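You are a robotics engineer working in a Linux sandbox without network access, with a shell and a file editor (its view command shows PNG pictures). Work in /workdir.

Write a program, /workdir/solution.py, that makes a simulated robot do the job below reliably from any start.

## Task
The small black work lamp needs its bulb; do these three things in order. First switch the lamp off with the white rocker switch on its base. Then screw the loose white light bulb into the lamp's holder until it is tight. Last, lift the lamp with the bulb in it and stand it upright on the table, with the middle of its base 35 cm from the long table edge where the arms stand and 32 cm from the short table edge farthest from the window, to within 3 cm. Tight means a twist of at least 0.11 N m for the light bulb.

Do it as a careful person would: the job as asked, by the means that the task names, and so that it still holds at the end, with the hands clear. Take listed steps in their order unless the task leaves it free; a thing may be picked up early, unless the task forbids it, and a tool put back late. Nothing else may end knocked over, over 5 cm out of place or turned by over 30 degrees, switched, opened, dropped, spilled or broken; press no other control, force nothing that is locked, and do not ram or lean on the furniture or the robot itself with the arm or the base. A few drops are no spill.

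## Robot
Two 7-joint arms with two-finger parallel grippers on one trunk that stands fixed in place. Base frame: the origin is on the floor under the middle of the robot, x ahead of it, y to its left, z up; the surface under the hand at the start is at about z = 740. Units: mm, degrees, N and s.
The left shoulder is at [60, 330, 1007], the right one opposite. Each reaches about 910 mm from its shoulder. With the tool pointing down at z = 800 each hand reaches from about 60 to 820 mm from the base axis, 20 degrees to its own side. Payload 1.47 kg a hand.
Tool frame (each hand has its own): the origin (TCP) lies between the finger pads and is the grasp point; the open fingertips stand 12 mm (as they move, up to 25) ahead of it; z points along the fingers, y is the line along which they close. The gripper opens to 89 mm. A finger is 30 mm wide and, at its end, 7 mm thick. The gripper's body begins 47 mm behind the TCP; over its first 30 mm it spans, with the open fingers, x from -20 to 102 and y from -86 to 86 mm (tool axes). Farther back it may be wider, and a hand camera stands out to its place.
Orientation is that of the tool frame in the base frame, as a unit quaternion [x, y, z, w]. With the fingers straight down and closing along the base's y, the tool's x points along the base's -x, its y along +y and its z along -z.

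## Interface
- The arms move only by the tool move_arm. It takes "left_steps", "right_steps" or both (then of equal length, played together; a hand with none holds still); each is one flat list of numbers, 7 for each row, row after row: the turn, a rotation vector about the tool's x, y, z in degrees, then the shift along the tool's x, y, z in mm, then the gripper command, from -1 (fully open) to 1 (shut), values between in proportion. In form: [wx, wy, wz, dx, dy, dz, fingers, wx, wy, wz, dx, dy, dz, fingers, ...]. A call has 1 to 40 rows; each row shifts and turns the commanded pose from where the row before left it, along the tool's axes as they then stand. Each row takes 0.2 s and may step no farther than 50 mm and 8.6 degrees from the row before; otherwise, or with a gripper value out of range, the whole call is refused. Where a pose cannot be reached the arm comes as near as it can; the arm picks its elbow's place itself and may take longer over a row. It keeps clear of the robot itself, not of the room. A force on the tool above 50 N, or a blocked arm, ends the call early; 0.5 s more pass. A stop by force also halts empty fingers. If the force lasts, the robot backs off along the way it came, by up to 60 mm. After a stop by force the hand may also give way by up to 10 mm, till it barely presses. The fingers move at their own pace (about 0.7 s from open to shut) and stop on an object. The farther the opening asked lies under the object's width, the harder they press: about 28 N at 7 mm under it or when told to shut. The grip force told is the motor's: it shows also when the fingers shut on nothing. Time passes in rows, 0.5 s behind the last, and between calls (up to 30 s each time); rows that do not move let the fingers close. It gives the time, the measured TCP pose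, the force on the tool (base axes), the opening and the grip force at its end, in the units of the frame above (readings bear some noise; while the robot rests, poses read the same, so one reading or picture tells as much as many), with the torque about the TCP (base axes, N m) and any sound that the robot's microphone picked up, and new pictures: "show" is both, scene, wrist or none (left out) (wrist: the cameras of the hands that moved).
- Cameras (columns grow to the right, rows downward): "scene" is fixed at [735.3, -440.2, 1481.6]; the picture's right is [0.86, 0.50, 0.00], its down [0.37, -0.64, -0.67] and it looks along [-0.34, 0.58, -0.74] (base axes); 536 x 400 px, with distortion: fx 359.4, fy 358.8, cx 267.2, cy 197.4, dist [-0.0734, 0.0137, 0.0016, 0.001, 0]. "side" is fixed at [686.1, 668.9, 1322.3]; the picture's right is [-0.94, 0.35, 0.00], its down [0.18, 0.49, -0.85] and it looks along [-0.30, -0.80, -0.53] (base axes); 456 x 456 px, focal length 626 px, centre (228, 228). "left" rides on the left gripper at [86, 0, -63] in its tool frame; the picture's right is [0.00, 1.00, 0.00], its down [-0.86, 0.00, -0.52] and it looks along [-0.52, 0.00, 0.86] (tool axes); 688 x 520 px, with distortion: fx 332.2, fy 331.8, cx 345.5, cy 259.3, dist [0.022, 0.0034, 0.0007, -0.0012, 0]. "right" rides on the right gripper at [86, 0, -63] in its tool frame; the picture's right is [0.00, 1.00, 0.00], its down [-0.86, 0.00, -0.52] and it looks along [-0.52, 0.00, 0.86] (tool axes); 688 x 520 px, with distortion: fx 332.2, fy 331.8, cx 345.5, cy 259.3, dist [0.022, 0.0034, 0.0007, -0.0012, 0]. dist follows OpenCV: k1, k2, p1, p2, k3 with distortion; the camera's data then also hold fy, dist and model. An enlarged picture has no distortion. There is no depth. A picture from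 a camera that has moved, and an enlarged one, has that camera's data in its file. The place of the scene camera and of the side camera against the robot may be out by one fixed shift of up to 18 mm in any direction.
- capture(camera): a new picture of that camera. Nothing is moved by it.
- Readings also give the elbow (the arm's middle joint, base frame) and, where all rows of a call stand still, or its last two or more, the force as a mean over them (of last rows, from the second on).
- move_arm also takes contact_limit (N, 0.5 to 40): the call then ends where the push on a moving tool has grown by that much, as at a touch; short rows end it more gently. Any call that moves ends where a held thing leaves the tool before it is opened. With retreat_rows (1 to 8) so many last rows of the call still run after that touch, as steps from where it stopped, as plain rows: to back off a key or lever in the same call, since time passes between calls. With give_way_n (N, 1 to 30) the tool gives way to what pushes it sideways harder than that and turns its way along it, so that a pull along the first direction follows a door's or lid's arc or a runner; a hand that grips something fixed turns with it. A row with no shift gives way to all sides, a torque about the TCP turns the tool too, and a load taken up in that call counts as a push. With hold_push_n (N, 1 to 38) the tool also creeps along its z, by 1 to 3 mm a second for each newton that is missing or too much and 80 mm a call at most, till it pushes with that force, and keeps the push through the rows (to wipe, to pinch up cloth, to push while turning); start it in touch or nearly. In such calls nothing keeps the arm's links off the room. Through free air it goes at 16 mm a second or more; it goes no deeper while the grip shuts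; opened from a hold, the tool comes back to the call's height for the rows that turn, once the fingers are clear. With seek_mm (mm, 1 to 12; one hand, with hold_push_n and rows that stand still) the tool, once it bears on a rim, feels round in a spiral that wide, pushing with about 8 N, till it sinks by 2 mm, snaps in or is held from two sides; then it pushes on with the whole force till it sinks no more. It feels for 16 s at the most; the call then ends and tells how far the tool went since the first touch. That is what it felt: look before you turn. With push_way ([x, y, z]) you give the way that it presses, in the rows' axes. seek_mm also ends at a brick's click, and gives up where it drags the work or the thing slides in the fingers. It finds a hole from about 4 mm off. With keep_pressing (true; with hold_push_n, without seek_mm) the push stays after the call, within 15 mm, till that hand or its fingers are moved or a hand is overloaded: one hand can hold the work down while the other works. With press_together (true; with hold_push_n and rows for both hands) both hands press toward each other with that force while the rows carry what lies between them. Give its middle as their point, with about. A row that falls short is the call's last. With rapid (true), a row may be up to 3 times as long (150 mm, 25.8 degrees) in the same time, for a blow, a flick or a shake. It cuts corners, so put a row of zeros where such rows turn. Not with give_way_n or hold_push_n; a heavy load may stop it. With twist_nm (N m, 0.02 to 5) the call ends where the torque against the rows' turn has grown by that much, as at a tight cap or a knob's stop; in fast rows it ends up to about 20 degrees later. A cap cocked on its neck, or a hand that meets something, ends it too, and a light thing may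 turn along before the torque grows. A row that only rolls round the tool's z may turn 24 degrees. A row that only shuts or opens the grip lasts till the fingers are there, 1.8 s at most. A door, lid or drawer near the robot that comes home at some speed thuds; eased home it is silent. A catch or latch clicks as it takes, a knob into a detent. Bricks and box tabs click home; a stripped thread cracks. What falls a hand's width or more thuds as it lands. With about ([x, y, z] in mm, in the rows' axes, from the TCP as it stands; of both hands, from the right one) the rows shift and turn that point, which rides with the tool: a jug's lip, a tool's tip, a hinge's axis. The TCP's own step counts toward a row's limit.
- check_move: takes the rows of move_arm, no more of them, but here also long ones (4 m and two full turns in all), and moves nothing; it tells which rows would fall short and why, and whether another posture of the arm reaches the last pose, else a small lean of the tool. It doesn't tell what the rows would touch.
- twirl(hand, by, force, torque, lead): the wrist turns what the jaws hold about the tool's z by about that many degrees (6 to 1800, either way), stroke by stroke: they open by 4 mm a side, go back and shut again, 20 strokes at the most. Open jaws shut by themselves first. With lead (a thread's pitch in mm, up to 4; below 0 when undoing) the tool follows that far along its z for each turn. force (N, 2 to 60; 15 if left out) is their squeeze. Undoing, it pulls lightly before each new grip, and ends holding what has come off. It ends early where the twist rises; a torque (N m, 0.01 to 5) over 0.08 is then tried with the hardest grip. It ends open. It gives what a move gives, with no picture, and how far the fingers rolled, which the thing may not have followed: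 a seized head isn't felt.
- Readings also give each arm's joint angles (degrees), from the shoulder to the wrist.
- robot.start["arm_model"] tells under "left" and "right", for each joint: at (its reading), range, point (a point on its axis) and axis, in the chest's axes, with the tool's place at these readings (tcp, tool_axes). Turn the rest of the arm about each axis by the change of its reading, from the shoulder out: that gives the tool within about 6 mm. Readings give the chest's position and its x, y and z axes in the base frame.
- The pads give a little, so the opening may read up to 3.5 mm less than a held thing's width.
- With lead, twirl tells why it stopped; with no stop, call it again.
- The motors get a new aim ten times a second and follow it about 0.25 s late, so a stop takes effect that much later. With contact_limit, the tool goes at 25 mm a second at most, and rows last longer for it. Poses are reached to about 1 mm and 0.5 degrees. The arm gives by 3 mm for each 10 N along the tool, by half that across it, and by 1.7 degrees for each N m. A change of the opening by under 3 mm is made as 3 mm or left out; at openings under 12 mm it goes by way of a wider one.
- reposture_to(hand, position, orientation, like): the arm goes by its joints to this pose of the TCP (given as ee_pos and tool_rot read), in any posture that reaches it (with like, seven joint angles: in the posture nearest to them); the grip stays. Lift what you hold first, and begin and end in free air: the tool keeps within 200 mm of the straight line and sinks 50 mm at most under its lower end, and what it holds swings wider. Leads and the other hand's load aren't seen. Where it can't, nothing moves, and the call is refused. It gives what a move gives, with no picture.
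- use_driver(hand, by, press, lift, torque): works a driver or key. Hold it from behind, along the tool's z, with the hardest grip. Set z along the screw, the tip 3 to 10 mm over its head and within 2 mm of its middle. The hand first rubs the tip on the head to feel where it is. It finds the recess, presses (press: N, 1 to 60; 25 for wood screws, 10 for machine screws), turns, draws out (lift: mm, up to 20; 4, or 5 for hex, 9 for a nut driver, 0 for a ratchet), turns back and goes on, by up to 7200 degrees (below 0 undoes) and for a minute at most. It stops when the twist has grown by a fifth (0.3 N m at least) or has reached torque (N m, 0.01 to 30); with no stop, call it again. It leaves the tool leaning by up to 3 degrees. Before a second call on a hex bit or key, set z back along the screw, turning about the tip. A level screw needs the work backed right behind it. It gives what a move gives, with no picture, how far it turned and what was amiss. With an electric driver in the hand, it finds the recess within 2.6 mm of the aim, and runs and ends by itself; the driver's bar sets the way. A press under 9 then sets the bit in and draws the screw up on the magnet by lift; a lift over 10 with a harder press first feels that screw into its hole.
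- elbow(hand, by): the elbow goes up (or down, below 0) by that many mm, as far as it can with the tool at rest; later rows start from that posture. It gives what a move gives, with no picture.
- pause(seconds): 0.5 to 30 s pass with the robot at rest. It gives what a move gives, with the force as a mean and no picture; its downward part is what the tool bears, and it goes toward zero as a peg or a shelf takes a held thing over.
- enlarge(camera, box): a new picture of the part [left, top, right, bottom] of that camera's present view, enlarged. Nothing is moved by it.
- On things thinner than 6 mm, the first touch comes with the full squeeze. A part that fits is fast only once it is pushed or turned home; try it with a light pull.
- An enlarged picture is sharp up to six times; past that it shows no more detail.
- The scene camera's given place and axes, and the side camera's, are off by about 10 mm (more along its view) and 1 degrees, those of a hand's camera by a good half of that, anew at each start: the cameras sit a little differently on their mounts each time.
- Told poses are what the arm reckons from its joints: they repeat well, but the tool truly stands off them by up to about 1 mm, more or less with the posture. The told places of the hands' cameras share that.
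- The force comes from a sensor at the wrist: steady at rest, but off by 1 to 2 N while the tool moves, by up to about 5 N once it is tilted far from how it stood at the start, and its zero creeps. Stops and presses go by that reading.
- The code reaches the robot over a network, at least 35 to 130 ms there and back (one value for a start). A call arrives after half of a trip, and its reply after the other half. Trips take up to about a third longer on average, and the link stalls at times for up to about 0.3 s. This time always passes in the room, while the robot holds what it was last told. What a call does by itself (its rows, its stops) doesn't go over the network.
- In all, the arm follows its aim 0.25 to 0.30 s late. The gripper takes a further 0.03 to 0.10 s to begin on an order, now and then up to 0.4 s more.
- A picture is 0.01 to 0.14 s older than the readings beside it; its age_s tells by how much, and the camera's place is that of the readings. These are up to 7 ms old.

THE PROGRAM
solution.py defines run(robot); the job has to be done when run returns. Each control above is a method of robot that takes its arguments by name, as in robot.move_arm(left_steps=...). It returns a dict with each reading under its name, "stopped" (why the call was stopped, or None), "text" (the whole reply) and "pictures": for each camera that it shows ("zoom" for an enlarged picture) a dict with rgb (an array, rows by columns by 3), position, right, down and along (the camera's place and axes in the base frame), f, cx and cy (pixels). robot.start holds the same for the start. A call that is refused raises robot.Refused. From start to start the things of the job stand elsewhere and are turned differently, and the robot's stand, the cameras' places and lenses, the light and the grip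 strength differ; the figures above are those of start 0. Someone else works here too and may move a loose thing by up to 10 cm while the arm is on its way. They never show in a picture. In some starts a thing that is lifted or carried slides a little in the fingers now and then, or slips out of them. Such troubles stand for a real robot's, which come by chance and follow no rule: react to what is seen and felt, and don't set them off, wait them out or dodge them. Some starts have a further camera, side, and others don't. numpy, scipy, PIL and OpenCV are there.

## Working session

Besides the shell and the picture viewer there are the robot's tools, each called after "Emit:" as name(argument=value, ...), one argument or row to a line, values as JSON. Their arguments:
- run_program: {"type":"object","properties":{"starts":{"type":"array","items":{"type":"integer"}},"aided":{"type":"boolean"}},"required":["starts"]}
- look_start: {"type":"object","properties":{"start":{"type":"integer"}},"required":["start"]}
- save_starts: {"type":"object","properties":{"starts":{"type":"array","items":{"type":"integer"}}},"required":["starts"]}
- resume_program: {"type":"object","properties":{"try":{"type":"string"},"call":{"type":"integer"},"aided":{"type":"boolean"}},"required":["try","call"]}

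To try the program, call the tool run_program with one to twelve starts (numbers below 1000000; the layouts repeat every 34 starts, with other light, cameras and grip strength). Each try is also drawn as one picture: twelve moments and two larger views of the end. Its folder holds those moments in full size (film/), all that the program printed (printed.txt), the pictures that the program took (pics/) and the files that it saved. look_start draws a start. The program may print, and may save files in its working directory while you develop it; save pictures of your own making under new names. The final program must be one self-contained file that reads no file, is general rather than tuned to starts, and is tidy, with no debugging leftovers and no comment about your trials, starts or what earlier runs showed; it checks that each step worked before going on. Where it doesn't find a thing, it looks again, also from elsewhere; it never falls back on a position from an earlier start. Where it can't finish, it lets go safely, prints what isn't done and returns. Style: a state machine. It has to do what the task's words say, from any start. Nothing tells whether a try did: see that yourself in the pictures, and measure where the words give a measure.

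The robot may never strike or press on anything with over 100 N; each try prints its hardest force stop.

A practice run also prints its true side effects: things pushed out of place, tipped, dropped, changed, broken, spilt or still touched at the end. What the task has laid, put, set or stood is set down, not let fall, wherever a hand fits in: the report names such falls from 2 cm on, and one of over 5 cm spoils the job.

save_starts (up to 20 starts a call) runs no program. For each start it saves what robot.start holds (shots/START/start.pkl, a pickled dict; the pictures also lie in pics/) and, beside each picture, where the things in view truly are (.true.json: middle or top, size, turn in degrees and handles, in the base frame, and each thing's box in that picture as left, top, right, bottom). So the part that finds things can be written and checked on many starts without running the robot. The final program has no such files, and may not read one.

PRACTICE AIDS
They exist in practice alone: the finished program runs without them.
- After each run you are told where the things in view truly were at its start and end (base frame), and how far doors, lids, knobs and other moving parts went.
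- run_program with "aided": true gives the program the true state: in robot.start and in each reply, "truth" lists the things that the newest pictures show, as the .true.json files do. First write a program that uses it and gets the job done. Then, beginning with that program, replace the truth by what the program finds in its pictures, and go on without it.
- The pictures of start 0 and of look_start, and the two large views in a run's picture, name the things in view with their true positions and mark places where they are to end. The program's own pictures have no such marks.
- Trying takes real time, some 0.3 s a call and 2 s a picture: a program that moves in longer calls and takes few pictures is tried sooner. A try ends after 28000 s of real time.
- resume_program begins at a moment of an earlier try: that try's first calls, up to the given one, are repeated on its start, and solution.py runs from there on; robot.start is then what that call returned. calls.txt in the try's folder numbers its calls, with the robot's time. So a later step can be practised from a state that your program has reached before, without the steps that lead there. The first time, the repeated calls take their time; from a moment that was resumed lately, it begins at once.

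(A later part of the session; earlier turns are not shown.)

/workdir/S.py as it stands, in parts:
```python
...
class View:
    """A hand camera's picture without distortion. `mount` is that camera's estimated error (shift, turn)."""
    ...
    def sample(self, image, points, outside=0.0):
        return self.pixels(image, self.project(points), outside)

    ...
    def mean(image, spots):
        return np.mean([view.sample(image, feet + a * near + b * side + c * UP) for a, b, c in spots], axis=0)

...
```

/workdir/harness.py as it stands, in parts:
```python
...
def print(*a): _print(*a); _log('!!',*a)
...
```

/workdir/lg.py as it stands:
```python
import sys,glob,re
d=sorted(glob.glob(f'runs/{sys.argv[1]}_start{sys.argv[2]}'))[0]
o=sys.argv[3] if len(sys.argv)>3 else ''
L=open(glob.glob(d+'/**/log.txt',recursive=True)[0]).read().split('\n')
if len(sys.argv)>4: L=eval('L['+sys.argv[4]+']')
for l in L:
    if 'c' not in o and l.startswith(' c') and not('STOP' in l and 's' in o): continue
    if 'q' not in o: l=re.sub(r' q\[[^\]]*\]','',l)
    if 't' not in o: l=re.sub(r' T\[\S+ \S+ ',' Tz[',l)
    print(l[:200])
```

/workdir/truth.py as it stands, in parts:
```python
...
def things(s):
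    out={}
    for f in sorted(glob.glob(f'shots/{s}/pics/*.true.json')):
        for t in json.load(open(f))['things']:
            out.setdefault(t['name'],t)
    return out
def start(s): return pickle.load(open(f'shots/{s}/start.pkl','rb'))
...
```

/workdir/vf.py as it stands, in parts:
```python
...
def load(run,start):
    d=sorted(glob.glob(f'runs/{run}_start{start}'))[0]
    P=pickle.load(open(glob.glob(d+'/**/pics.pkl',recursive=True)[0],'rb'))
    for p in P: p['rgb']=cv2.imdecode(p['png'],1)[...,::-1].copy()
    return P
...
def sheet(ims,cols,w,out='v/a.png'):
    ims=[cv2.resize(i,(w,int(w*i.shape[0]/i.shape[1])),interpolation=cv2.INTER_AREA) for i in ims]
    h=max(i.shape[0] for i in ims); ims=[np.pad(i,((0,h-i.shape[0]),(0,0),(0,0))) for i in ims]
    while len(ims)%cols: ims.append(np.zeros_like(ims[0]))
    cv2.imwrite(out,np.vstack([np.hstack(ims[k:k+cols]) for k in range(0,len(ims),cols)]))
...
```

```bash
cd /workdir; python lg.py 017 8 | grep -v "^  fit\|obs " | cut -c1-110 | head -90; python lg.py 017 8 c | tail -32
```

```text
  TRUTH switch 10.0
  TRUTH work lamp [598.0, 92.0, 790.0] yaw 47.0 tilt 0
  TRUTH light bulb [600.0, -100.0, 792.0] yaw -90.0 tilt 0
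== survey cpu1
  option left lean15 side360 cam180 None gaps [191 150 320] cpu1
  option right lean15 side360 cam180 None gaps [190 150 320] cpu2
  option left lean8 side180 cam180 None gaps [222 150 321] cpu2
  option right lean8 side180 cam180 None gaps [241 150 321] cpu3
  lamp [592.  88. 740.] 0.76726097
  bulb [ 596. -104.  740.] 0.9282097
== find_switch cpu4
  option right lean9 side185 cam185 None gaps [76 77 160] cpu5
  option right lean9 side255 cam255 None gaps [124 77 160] cpu7
  option left lean9 side185 cam185 None gaps [75 77 160] cpu9
  option left lean9 side255 cam255 None gaps [120 77 160] cpu11
  rocker [318.00 -1.40]
== press_switch cpu13
  option left lean20 side240 cam302 None gaps [88 6 15] cpu14
  TRUTH switch -10.0
== check_switch cpu15
  option left lean9 side255 cam255 None gaps [126 77 160] cpu16
  rocker [317.00 0.42]
== pick_bulb cpu17
  option right lean20 side240 cam240 [240] gaps [63 10 56] cpu18
  TRUTH light bulb [601.0, -101.0, 792.0] yaw -90.0 tilt 1
  TRUTH light bulb [601.0, -100.0, 919.0] yaw -90.0 tilt 1
== insert_bulb cpu19
  TRUTH light bulb [601.0, -100.0, 920.0] yaw -90.0 tilt 0
  TRUTH light bulb [597.0, 90.0, 920.0] yaw -90.0 tilt 0
  option right lean21 side239 cam240 [240] gaps [75 34 135] cpu20
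  TRUTH light bulb [596.0, 91.0, 900.0] yaw -90.0 tilt 1
  TRUTH light bulb [598.0, 91.0, 900.0] yaw -90.0 tilt 0
  TRUTH light bulb [598.0, 92.0, 899.0] yaw -90.0 tilt 1
  TRUTH light bulb [599.0, 92.0, 900.0] yaw -90.0 tilt 0
  TRUTH light bulb [598.0, 92.0, 875.0] yaw -90.0 tilt 0
  height 160.1
== reach_bulb cpu22
  option left lean20 side280 cam280 [20 280 120] gaps [51 10 138] cpu24
== grip_bulb cpu24
  height 159.9
== screw_bulb cpu25
  TRUTH light bulb [599.0, 92.0, 874.0] yaw 150.0 tilt 0
  turned 119.86993948541762 twist 0.0 height 158.66180242308386
== grip_bulb cpu25
  height 158.6
== screw_bulb cpu26
  TRUTH light bulb [599.0, 92.0, 873.0] yaw 31.0 tilt 0
  turned 119.73817452300706 twist 0.0 height 157.38314303078533
== grip_bulb cpu26
  height 157.4
== screw_bulb cpu26
  TRUTH work lamp [601.0, 93.0, 790.0] yaw 42.0 tilt 0
  TRUTH light bulb [601.0, 93.0, 871.0] yaw -89.0 tilt 0
  turned 119.82332774979223 twist 0.01 height 156.23496200535124
== grip_bulb cpu26
  height 156.3
== screw_bulb cpu27
  TRUTH work lamp [603.0, 93.0, 790.0] yaw 37.0 tilt 0
  TRUTH light bulb [603.0, 93.0, 870.0] yaw 150.0 tilt 0
  turned 120.33911404483766 twist 0.01 height 155.0886781129135
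== grip_bulb cpu27
  height 155.4
== screw_bulb cpu27
  TRUTH work lamp [605.0, 93.0, 790.0] yaw 33.0 tilt 0
  TRUTH light bulb [605.0, 93.0, 869.0] yaw 30.0 tilt 0
  turned 119.89425698241375 twist 0.01 height 154.18034230317457
== grip_bulb cpu27
  height 154.0
== screw_bulb cpu28
  TRUTH work lamp [607.0, 93.0, 790.0] yaw 30.0 tilt 0
  TRUTH light bulb [607.0, 93.0, 868.0] yaw -89.0 tilt 0
  turned 119.60165433369022 twist 0.01 height 152.79541450845102
== grip_bulb cpu28
  height 152.5
== screw_bulb cpu28
  TRUTH light bulb [607.0, 92.0, 868.0] yaw -95.0 tilt 0
  TRUTH light bulb [608.0, 92.0, 868.0] yaw -102.0 tilt 0
  TRUTH light bulb [608.0, 92.0, 868.0] yaw -106.0 tilt 0
  TRUTH light bulb [609.0, 92.0, 868.0] yaw -110.0 tilt 0
  TRUTH light bulb [608.0, 92.0, 868.0] yaw -114.0 tilt 0
  turned 24.800158473234717 twist 0.13999999999999999 height 152.2594763841702
== grip_bulb cpu29
  height 152.7
== screw_bulb cpu29
  TRUTH work lamp [610.0, 91.0, 790.0] yaw 10.0 tilt 0
  TRUTH light bulb [610.0, 91.0, 868.0] yaw -126.0 tilt 0
  TRUTH work lamp [611.0, 93.0, 790.0] yaw 7.0 tilt 0
  TRUTH light bulb [611.0, 93.0, 868.0] yaw -130.0 tilt 0
  TRUTH work lamp [611.0, 92.0, 790.0] yaw 3.0 tilt 0
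  TRUTH light bulb [611.0, 92.0, 868.0] yaw -134.0 tilt 0
  fit BULB [609.3 90.2 893.9] ax[0.0 1.8] sup0.94/66 pic 32
  height 152.8
 c158 move_ r n6 t260 [610.3 89.5 818.4] F[1.0 -0.4 -0.3] Tz[0.160] w72.1 
 c159 move_ r n1 t261 [609.7 91.0 818.6] F[0.9 -0.1 -0.3] Tz[0.130] w72.1 
 c160 move_ r n1 t262 [609.6 90.9 817.3] F[1.0 -1.3 -0.1] Tz[0.210] w36.0 
 c161 move_ r n5 t264 [610.1 90.2 849.9] F[0.8 -0.4 -6.5] Tz[0.160] w36.0 
  TRUTH work lamp [611.0, 91.0, 823.0] yaw -1.0 tilt 0
  TRUTH light bulb [611.0, 91.0, 900.0] yaw -138.0 tilt 0
 c162 pause r n0 t265 [610.2 90.5 849.9] F[0.8 -0.4 -6.2] Tz[0.170] w36.0 
 c163 move_ r n37 conta=4.00 t273 [626.4 -84.0 851.1] F[1.6 3.1 -6.7] Tz[-0.080] w35.5 STOP stopped in row 37 (right hand): the force on the tool changed by as much as was asked; the commanded pose no
  TRUTH work lamp [628.0, -80.0, 823.0] yaw -6.0 tilt 12
  TRUTH light bulb [623.0, -95.0, 899.0] yaw -143.0 tilt 12
 c164 pause r n0 t274 [625.9 -84.3 850.6] F[1.7 2.8 -6.6] Tz[-0.050] w35.5 
  TRUTH work lamp [628.0, -81.0, 823.0] yaw -6.0 tilt 11
  TRUTH light bulb [622.0, -95.0, 899.0] yaw -143.0 tilt 11
!! carry: stopped in row 37 (right hand): the force on the tool changed by as much as was 
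 c165 move_ r n20 conta=4.00 t278 [626.0 -84.6 824.8] F[1.5 2.7 -4.0] Tz[-0.020] w35.5 STOP stopped in row 16 (right hand): the force on the tool changed by as much as was asked; the commanded pose no
  TRUTH work lamp [628.0, -81.0, 797.0] yaw -6.0 tilt 12
  TRUTH light bulb [623.0, -95.0, 873.0] yaw -143.0 tilt 12
 c166 pause r n0 t279 [625.9 -84.5 824.6] F[1.6 2.9 -5.2] Tz[-0.040] w35.5 
  TRUTH work lamp [628.0, -81.0, 797.0] yaw -6.0 tilt 11
  TRUTH light bulb [623.0, -95.0, 873.0] yaw -143.0 tilt 11
 c167 move_ r n1 t280 [625.8 -85.8 824.4] F[1.0 -0.3 -0.2] Tz[0.150] w72.1 
  TRUTH work lamp [634.0, -71.0, 790.0] yaw -36.0 tilt 0
  TRUTH light bulb [634.0, -71.0, 868.0] yaw -173.0 tilt 0
 c168 move_ r n6 t282 [598.2 -160.8 824.6] F[0.9 -0.4 -0.5] Tz[0.140] w72.1 
  fit LAMP [634.8 -72.8 740.9] ax[-0.4 0.7] sup0.90/146 pic 33
  fit BULB [633.2 -72.4 894.0] ax[0.3 1.9] sup0.98/66 pic 33
  height 153.1
 c170 move_ r n9 t286 [459.8 -204.9 1049.0] F[1.3 -0.2 -0.3] Tz[0.180] w72.1 
 c171 move_ r n8 t288 [465.5 -438.2 1049.0] F[0.9 -0.4 -0.5] Tz[0.110] w72.1 
```

View /workdir/runs/017_start8/film.png

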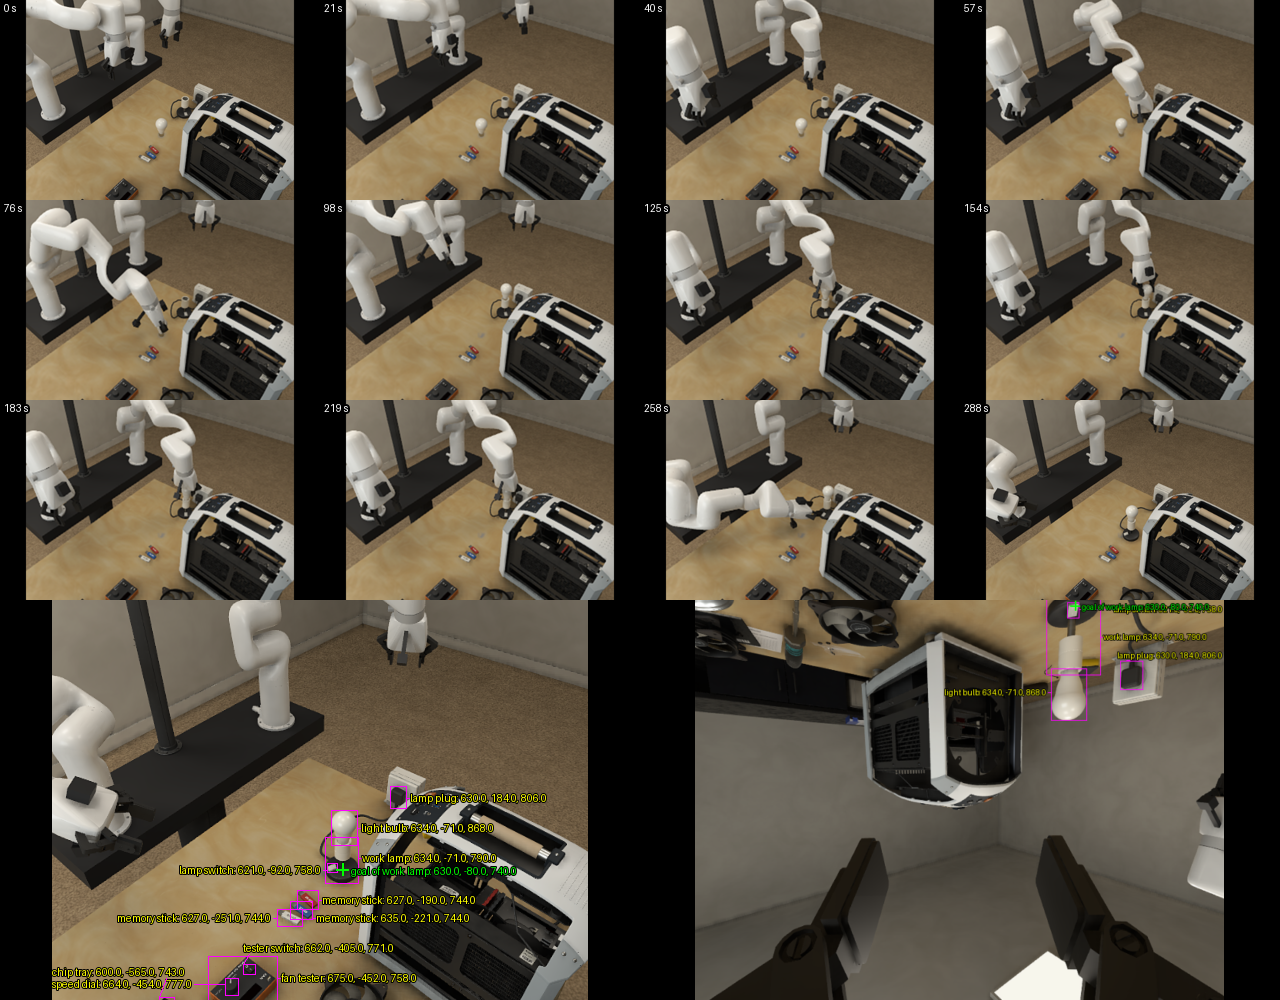

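```bash
cd /workdir; python lg.py 017 8 c | awk '/height 152.5/{f=1} f&&/move_lamp/{exit} f' | cut -c1-100 | grep -v "TRUTH light\|fit"; cat > fe.py <<'E'
# fit errors vs truth in camera axes (right, down, along)
import sys,glob,pickle,numpy as np
rows={}
for d in sorted(sum([glob.glob(f'runs/{r}_start*') for r in sys.argv[1].split(',')],[])):
    try: F=pickle.load(open(d+'/fits.pkl','rb'))
    except Exception: continue
    for f in F:
        t=f['truth']
        if not t or f['sup']<0.5 or t['tilt']>3: continue
        o,A=f['pose']; eye,ax=f['cam']
        if f['shape']=='L': e=o+A[:,2]*80-(np.array(t['centre'])+[0,0,29.6])
        else: e=o-26.2*A[:,2]-np.array(t['centre'])
        h=ax[2]*[1,1,0]; h/=np.linalg.norm(h)
        rows.setdefault((f['state'],f['shape']),[]).append([*(ax@e),e@h,e[2],np.linalg.norm(o-eye),f['sup']])
        if len(sys.argv)>2: print(d[5:],f['state'],f['shape'],np.round(rows[(f['state'],f['shape'])][-1],1))
np.set_printoptions(precision=1,suppress=True,linewidth=200)
print('right down along | horiz z | dist sup')
for k,v in rows.items(): v=np.array(v); print(f'{k[0]:13s}{k[1]} n{len(v):3d} mean',v.mean(0),'sd',v.std(0)[:5],'minsup %.2f'%v[:,-1].min())
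E
python fe.py 017
```

```text
  height 152.5
 c123 move_ l n1 t215 [606.6 91.9 891.9] F[0.5 0.4 0.5] Tz[0.040] w72.1 
== screw_bulb cpu28
 c124 pause l n0 t216 [606.6 91.9 892.1] F[0.3 0.1 0.6] Tz[0.020] w72.1 
 c125 move_ l n1 t218 [607.1 91.9 892.3] F[1.4 0.3 0.3] Tz[0.030] w53.2 
 c126 move_ l n2 t219 [607.4 91.8 892.0] F[-0.9 1.0 5.4] Tz[0.020] w53.2 
 c127 move_ l n1 t220 [607.4 91.8 892.0] F[-1.5 1.2 7.2] Tz[0.010] w53.2 
 c128 move_ l n24 twist=0.09 t221 [607.5 91.0 892.0] F[1.6 0.0 0.3] Tz[0.040] w53.2 STOP stopped in 
 c129 move_ l n2 t222 [607.6 91.0 892.0] F[-0.7 -1.2 5.3] Tz[0.060] w53.2 
 c130 move_ l n1 t223 [607.6 91.0 892.0] F[-1.4 -1.1 6.6] Tz[0.050] w53.2 
 c131 move_ l n1 t224 [608.2 91.4 892.0] F[0.0 0.1 6.3] Tz[0.190] w53.2 
 c132 move_ l n1 t224 [608.4 91.4 891.9] F[1.6 -1.5 5.9] Tz[0.090] w53.2 
 c133 move_ l n1 t225 [608.3 91.3 891.9] F[-0.4 -1.2 7.7] Tz[0.140] w53.2 
 c134 move_ l n1 t226 [608.2 91.4 891.9] F[-0.5 -1.0 7.4] Tz[0.190] w53.2 
 c135 move_ l n1 t227 [608.5 91.5 891.9] F[1.1 -0.6 6.7] Tz[0.160] w53.2 
 c136 move_ l n1 t228 [607.9 90.9 891.8] F[-0.4 -1.1 7.4] Tz[0.200] w53.2 
 c137 move_ l n1 t229 [607.9 91.0 891.8] F[0.4 0.1 0.3] Tz[0.020] w72.1 
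 c138 pause l n0 t230 [607.9 90.9 891.8] F[0.6 0.1 0.4] Tz[0.040] w72.1 
  turned 24.800158473234717 twist 0.13999999999999999 height 152.2594763841702
 c139 move_ l n4 t232 [607.4 91.7 889.1] F[0.3 -0.1 0.4] Tz[0.020] w71.6 
== grip_bulb cpu29
  height 152.7
 c141 move_ l n1 t233 [608.4 91.7 892.8] F[0.4 0.2 0.4] Tz[0.030] w71.6 
== screw_bulb cpu29
 c142 pause l n0 t234 [608.4 91.6 893.2] F[0.4 -0.1 0.0] Tz[0.020] w71.6 
 c143 move_ l n1 t236 [608.2 91.5 893.3] F[0.0 0.1 0.5] Tz[0.050] w53.6 
 c144 move_ l n2 t237 [608.3 91.5 893.3] F[-2.1 1.2 5.6] Tz[0.030] w53.6 
 c145 move_ l n24 twist=0.09 t238 [609.7 91.0 893.2] F[-0.3 -0.8 1.4] Tz[-0.020] w53.6 STOP stopped 
  TRUTH work lamp [610.0, 91.0, 790.0] yaw 10.0 tilt 0
 c146 move_ l n2 t239 [610.1 91.0 893.3] F[-3.6 -0.3 5.7] Tz[0.030] w53.6 
 c147 move_ l n1 t240 [611.3 92.5 893.3] F[-0.5 0.4 4.4] Tz[0.150] w53.6 
  TRUTH work lamp [611.0, 93.0, 790.0] yaw 7.0 tilt 0
 c148 move_ l n1 t241 [611.3 92.5 893.3] F[-1.5 0.5 6.1] Tz[0.150] w53.6 
 c149 move_ l n1 t242 [611.5 92.1 893.3] F[0.7 -1.2 5.6] Tz[0.190] w53.6 
  TRUTH work lamp [611.0, 92.0, 790.0] yaw 3.0 tilt 0
 c150 move_ l n1 t243 [610.8 91.6 893.0] F[0.3 -1.5 5.8] Tz[0.200] w53.6 
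  TRUTH work lamp [611.0, 92.0, 790.0] yaw -1.0 tilt 0
 c151 move_ l n1 t244 [610.8 91.6 892.9] F[0.4 0.1 0.5] Tz[0.030] w72.1 
 c152 pause l n0 t245 [610.8 91.6 893.0] F[0.4 0.2 0.7] Tz[0.030] w72.1 
  turned 23.616218565749875 twist 0.165 height 152.4907570684879
  height 153.1
right down along | horiz z | dist sup
find_switch  L n  4 mean [ -0.3  -2.9  -0.1  -2.3  -1.8 276.1   0.9] sd [1.  2.1 3.4 2.1 3.4] minsup 0.83
press_switch L n  1 mean [  0.1  -0.4  -1.   -1.    0.4 192.8   0.6] sd [0. 0. 0. 0. 0.] minsup 0.65
check_switch L n  1 mean [ -0.3  -0.3  -1.   -0.9   0.6 273.2   0.9] sd [0. 0. 0. 0. 0.] minsup 0.91
pick_bulb    B n  2 mean [ -0.7  -0.6   0.2  -0.2  -0.5 143.1   0.9] sd [0.1 0.2 0.2 0.  0.3] minsup 0.91
insert_bulb  B n  6 mean [ -0.6  -0.6   0.6   0.1  -0.8 112.9   0.9] sd [0.2 0.2 0.9 0.7 0.6] minsup 0.80
insert_bulb  L n  5 mean [ -1.1   0.3  -1.3  -0.8   1.  241.8   0.9] sd [0.2 0.1 0.1 0.  0.2] minsup 0.82
grip_bulb    L n  8 mean [ -0.1   0.3  -0.7  -0.3   0.7 212.5   0.8] sd [0.3 0.2 0.2 0.3 0.1] minsup 0.80
grip_bulb    B n  8 mean [ -0.   -0.9   0.6  -0.1  -1.1 106.8   0.9] sd [0.3 0.4 0.5 0.6 0.3] minsup 0.84
screw_bulb   L n  1 mean [  0.1  -0.   -0.2  -0.2   0.1 211.9   0.9] sd [0. 0. 0. 0. 0.] minsup 0.88
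screw_bulb   B n  1 mean [  0.2  -1.1   0.8  -0.1  -1.4 107.8   0.9] sd [0. 0. 0. 0. 0.] minsup 0.89
move_lamp    L n  2 mean [ -0.1   1.5  -1.1  -1.2   1.4 190.6   0.9] sd [0.4 0.1 0.5 0.5 0.1] minsup 0.88
move_lamp    B n  2 mean [  0.4   0.1  -2.7  -2.7  -0.2 222.5   1. ] sd [0.3 0.  0.3 0.3 0.1] minsup 0.94Exception ignored on flushing sys.stdout:
BrokenPipeError: [Errno 32] Broken pipe
```

```bash
cd /workdir; cat truth.py | head -20; cat > c1.py <<'E'
from truth import *; import numpy as np
w=lambda a:(a+180)%360-180
az=lambda v:np.degrees(np.arctan2(v[1],v[0]))
R=[]
for s in range(34):
    t=things(s)
    L=np.array(t['work lamp']['centre']); T=np.array(t['table corner'].get('centre',t['table corner'].get('top'))); P=T+[0,304,0]
    ex=t['work lamp']['yaw']-90-68; c=t.get('lamp cord')
    R.append((w(ex-az(P-L)),s,(L-T)[:2],ex%360,w(ex-90),np.hypot(*(P-L)[:2]),c and w(az(np.array(c['centre'])-L)-az(P-L)),c and np.hypot(*(np.array(c['centre'])-L)[:2]),c and c['centre'][2]))
for r in sorted(R,key=lambda r:r[0]): print('off%5.0f s%2d'%r[:2],r[2],'exit%4.0f need%5.0f dist%4.0f'%r[3:6],'mid az%5.0f r%4.0f z%.0f'%r[6:] if r[6] is not None else '')
E
python c1.py
```

```text
import json,glob,pickle,numpy as np
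def things(s):
    out={}
    for f in sorted(glob.glob(f'shots/{s}/pics/*.true.json')):
        for t in json.load(open(f))['things']:
            out.setdefault(t['name'],t)
    return out
def start(s): return pickle.load(open(f'shots/{s}/start.pkl','rb'))
if __name__=='__main__':
  for s in range(40):
    t=things(s); d=start(s)
    L=t['work lamp'];B=t['light bulb'];S=t.get('lamp switch');P=t.get('lamp plug');T=t.get('table corner')
    print(s,'L',L['centre'],L['size'],L['yaw'],'B',B['centre'],B['size'],B['tilt'],'S',S and (S['centre'],S['axis'],S['now']),'P',P and P['centre'],'T',T and (T['top'],T['yaw']),list(d['pictures']))
  for s in range(40):
    d=start(s); t=things(s)
    print(s,d['left_ee_pos'],d['right_ee_pos'],d['chest position'],d['chest axes'][0],d['pictures']['scene']['position'],d['pictures']['scene']['along'],[k for k in t if 'lamp' not in k])
off -177 s31 [ 68. 178.] exit 301 need -149 dist 143 mid az   -4 r  36 z751
off -173 s21 [  0. 152.] exit 277 need -173 dist 152 mid az   43 r  35 z747
off -163 s18 [ 37. 184.] exit 304 need -146 dist 126 mid az   -0 r  34 z751
off -154 s 2 [ 41. 166.] exit 313 need -137 dist 144 
off -127 s 0 [-16. 200.] exit 314 need -136 dist 105 mid az    0 r  40 z749
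off  -69 s14 [ 41. 127.] exit  34 need  -56 dist 182 mid az    6 r  93 z746
off  -69 s27 [ 14. 201.] exit  29 need  -61 dist 104 mid az   18 r  55 z746
off  -65 s22 [ 58. 122.] exit  43 need  -47 dist 191 mid az    7 r 101 z746
off  -53 s25 [ 32. 118.] exit  47 need  -43 dist 189 mid az   10 r 107 z746
off  -52 s30 [-11. 206.] exit  32 need  -58 dist  99 mid az   21 r  59 z747
off  -39 s32 [66. 43.] exit  65 need  -25 dist 269 mid az    6 r 154 z746
off  -33 s17 [-57. 159.] exit  36 need  -54 dist 156 mid az   15 r 106 z746
off  -32 s20 [-15. 119.] exit  53 need  -37 dist 186 mid az   14 r 121 z746
off   -4 s 5 [-68. 155.] exit  61 need  -29 dist 164 mid az   18 r 124 z747
off   -4 s 1 [  8. 135.] exit  89 need   -1 dist 169 mid az   22 r 128 z746
off    3 s 7 [ 69. 161.] exit 119 need   29 dist 159 mid az   26 r 128 z746
off   10 s12 [ 48. 100.] exit 113 need   23 dist 210 mid az   21 r 148 z746
off   20 s29 [58. -6.] exit 121 need   31 dist 315 
off   23 s24 [-56. 167.] exit  91 need    1 dist 148 mid az   26 r 119 z747
off   24 s10 [ 33. 127.] exit 125 need   35 dist 180 mid az   27 r 137 z746
off   27 s28 [68. 33.] exit 131 need   41 dist 279 mid az   17 r 173 z746
off   35 s 4 [  5. 151.] exit 127 need   37 dist 153 mid az   31 r 124 z746
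off   54 s 3 [-31. 159.] exit 132 need   42 dist 148 mid az   34 r 114 z746
off   77 s 6 [-31. 151.] exit 156 need   66 dist 156 mid az   38 r 106 z749
off   95 s 9 [63. 96.] exit 202 need  112 dist 217 mid az   32 r 119 z746
off  106 s26 [76. 76.] exit 214 need  124 dist 240 
off  111 s15 [-35. 105.] exit 191 need  101 dist 202 mid az   31 r  99 z747
off  151 s23 [ 68. 113.] exit 261 need  171 dist 203 mid az   31 r  75 z747
off  160 s11 [ 18. 124.] exit 256 need  166 dist 181 mid az   37 r  61 z747
off  163 s16 [ 17. 136.] exit 259 need  169 dist 169 mid az   42 r  55 z747
off  164 s13 [72. 96.] exit 273 need -177 dist 220 mid az   21 r  77 z747
off  165 s19 [ 28. 145.] exit 265 need  175 dist 161 mid az   47 r  53 z747
off  174 s33 [-42. 172.] exit 246 need  156 dist 139 mid az   54 r  37 z747
off  178 s 8 [-32. 212.] exit 249 need  159 dist  97 mid az  116 r  18 z775
```

```bash
cd /workdir; cat > c2.py <<'E'
from truth import *; from S import *; from vf import sheet
ims=[]
for s in (31,21,18,2,0,8,33,19,13,16,11,23):
    t=things(s); d=start(s); L=np.array(t['work lamp']['centre'])
    best=None
    for c in ('left','right'):
        v=View(d['pictures'][c],np.zeros(6))
        gx,gy=np.meshgrid(np.arange(-130,130,0.8),np.arange(200,-100,-0.8))
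        pts=np.stack([L[0]+gx,L[1]+gy,np.full_like(gx,743)],-1)
        p=d['pictures'][c]; im=v.sample(p['rgb'].astype(np.float32),pts)
        if best is None or (im.sum(-1)>0).mean()>best[0]+0.05: best=((im.sum(-1)>0).mean(),im)
    im=np.ascontiguousarray(best[1][...,::-1]).astype(np.uint8); cv2.putText(im,str(s),(5,25),0,0.9,(0,255,255),2); ims.append(im)
sheet(ims,6,220)
E
python c2.py
```

```text
(no output)
```

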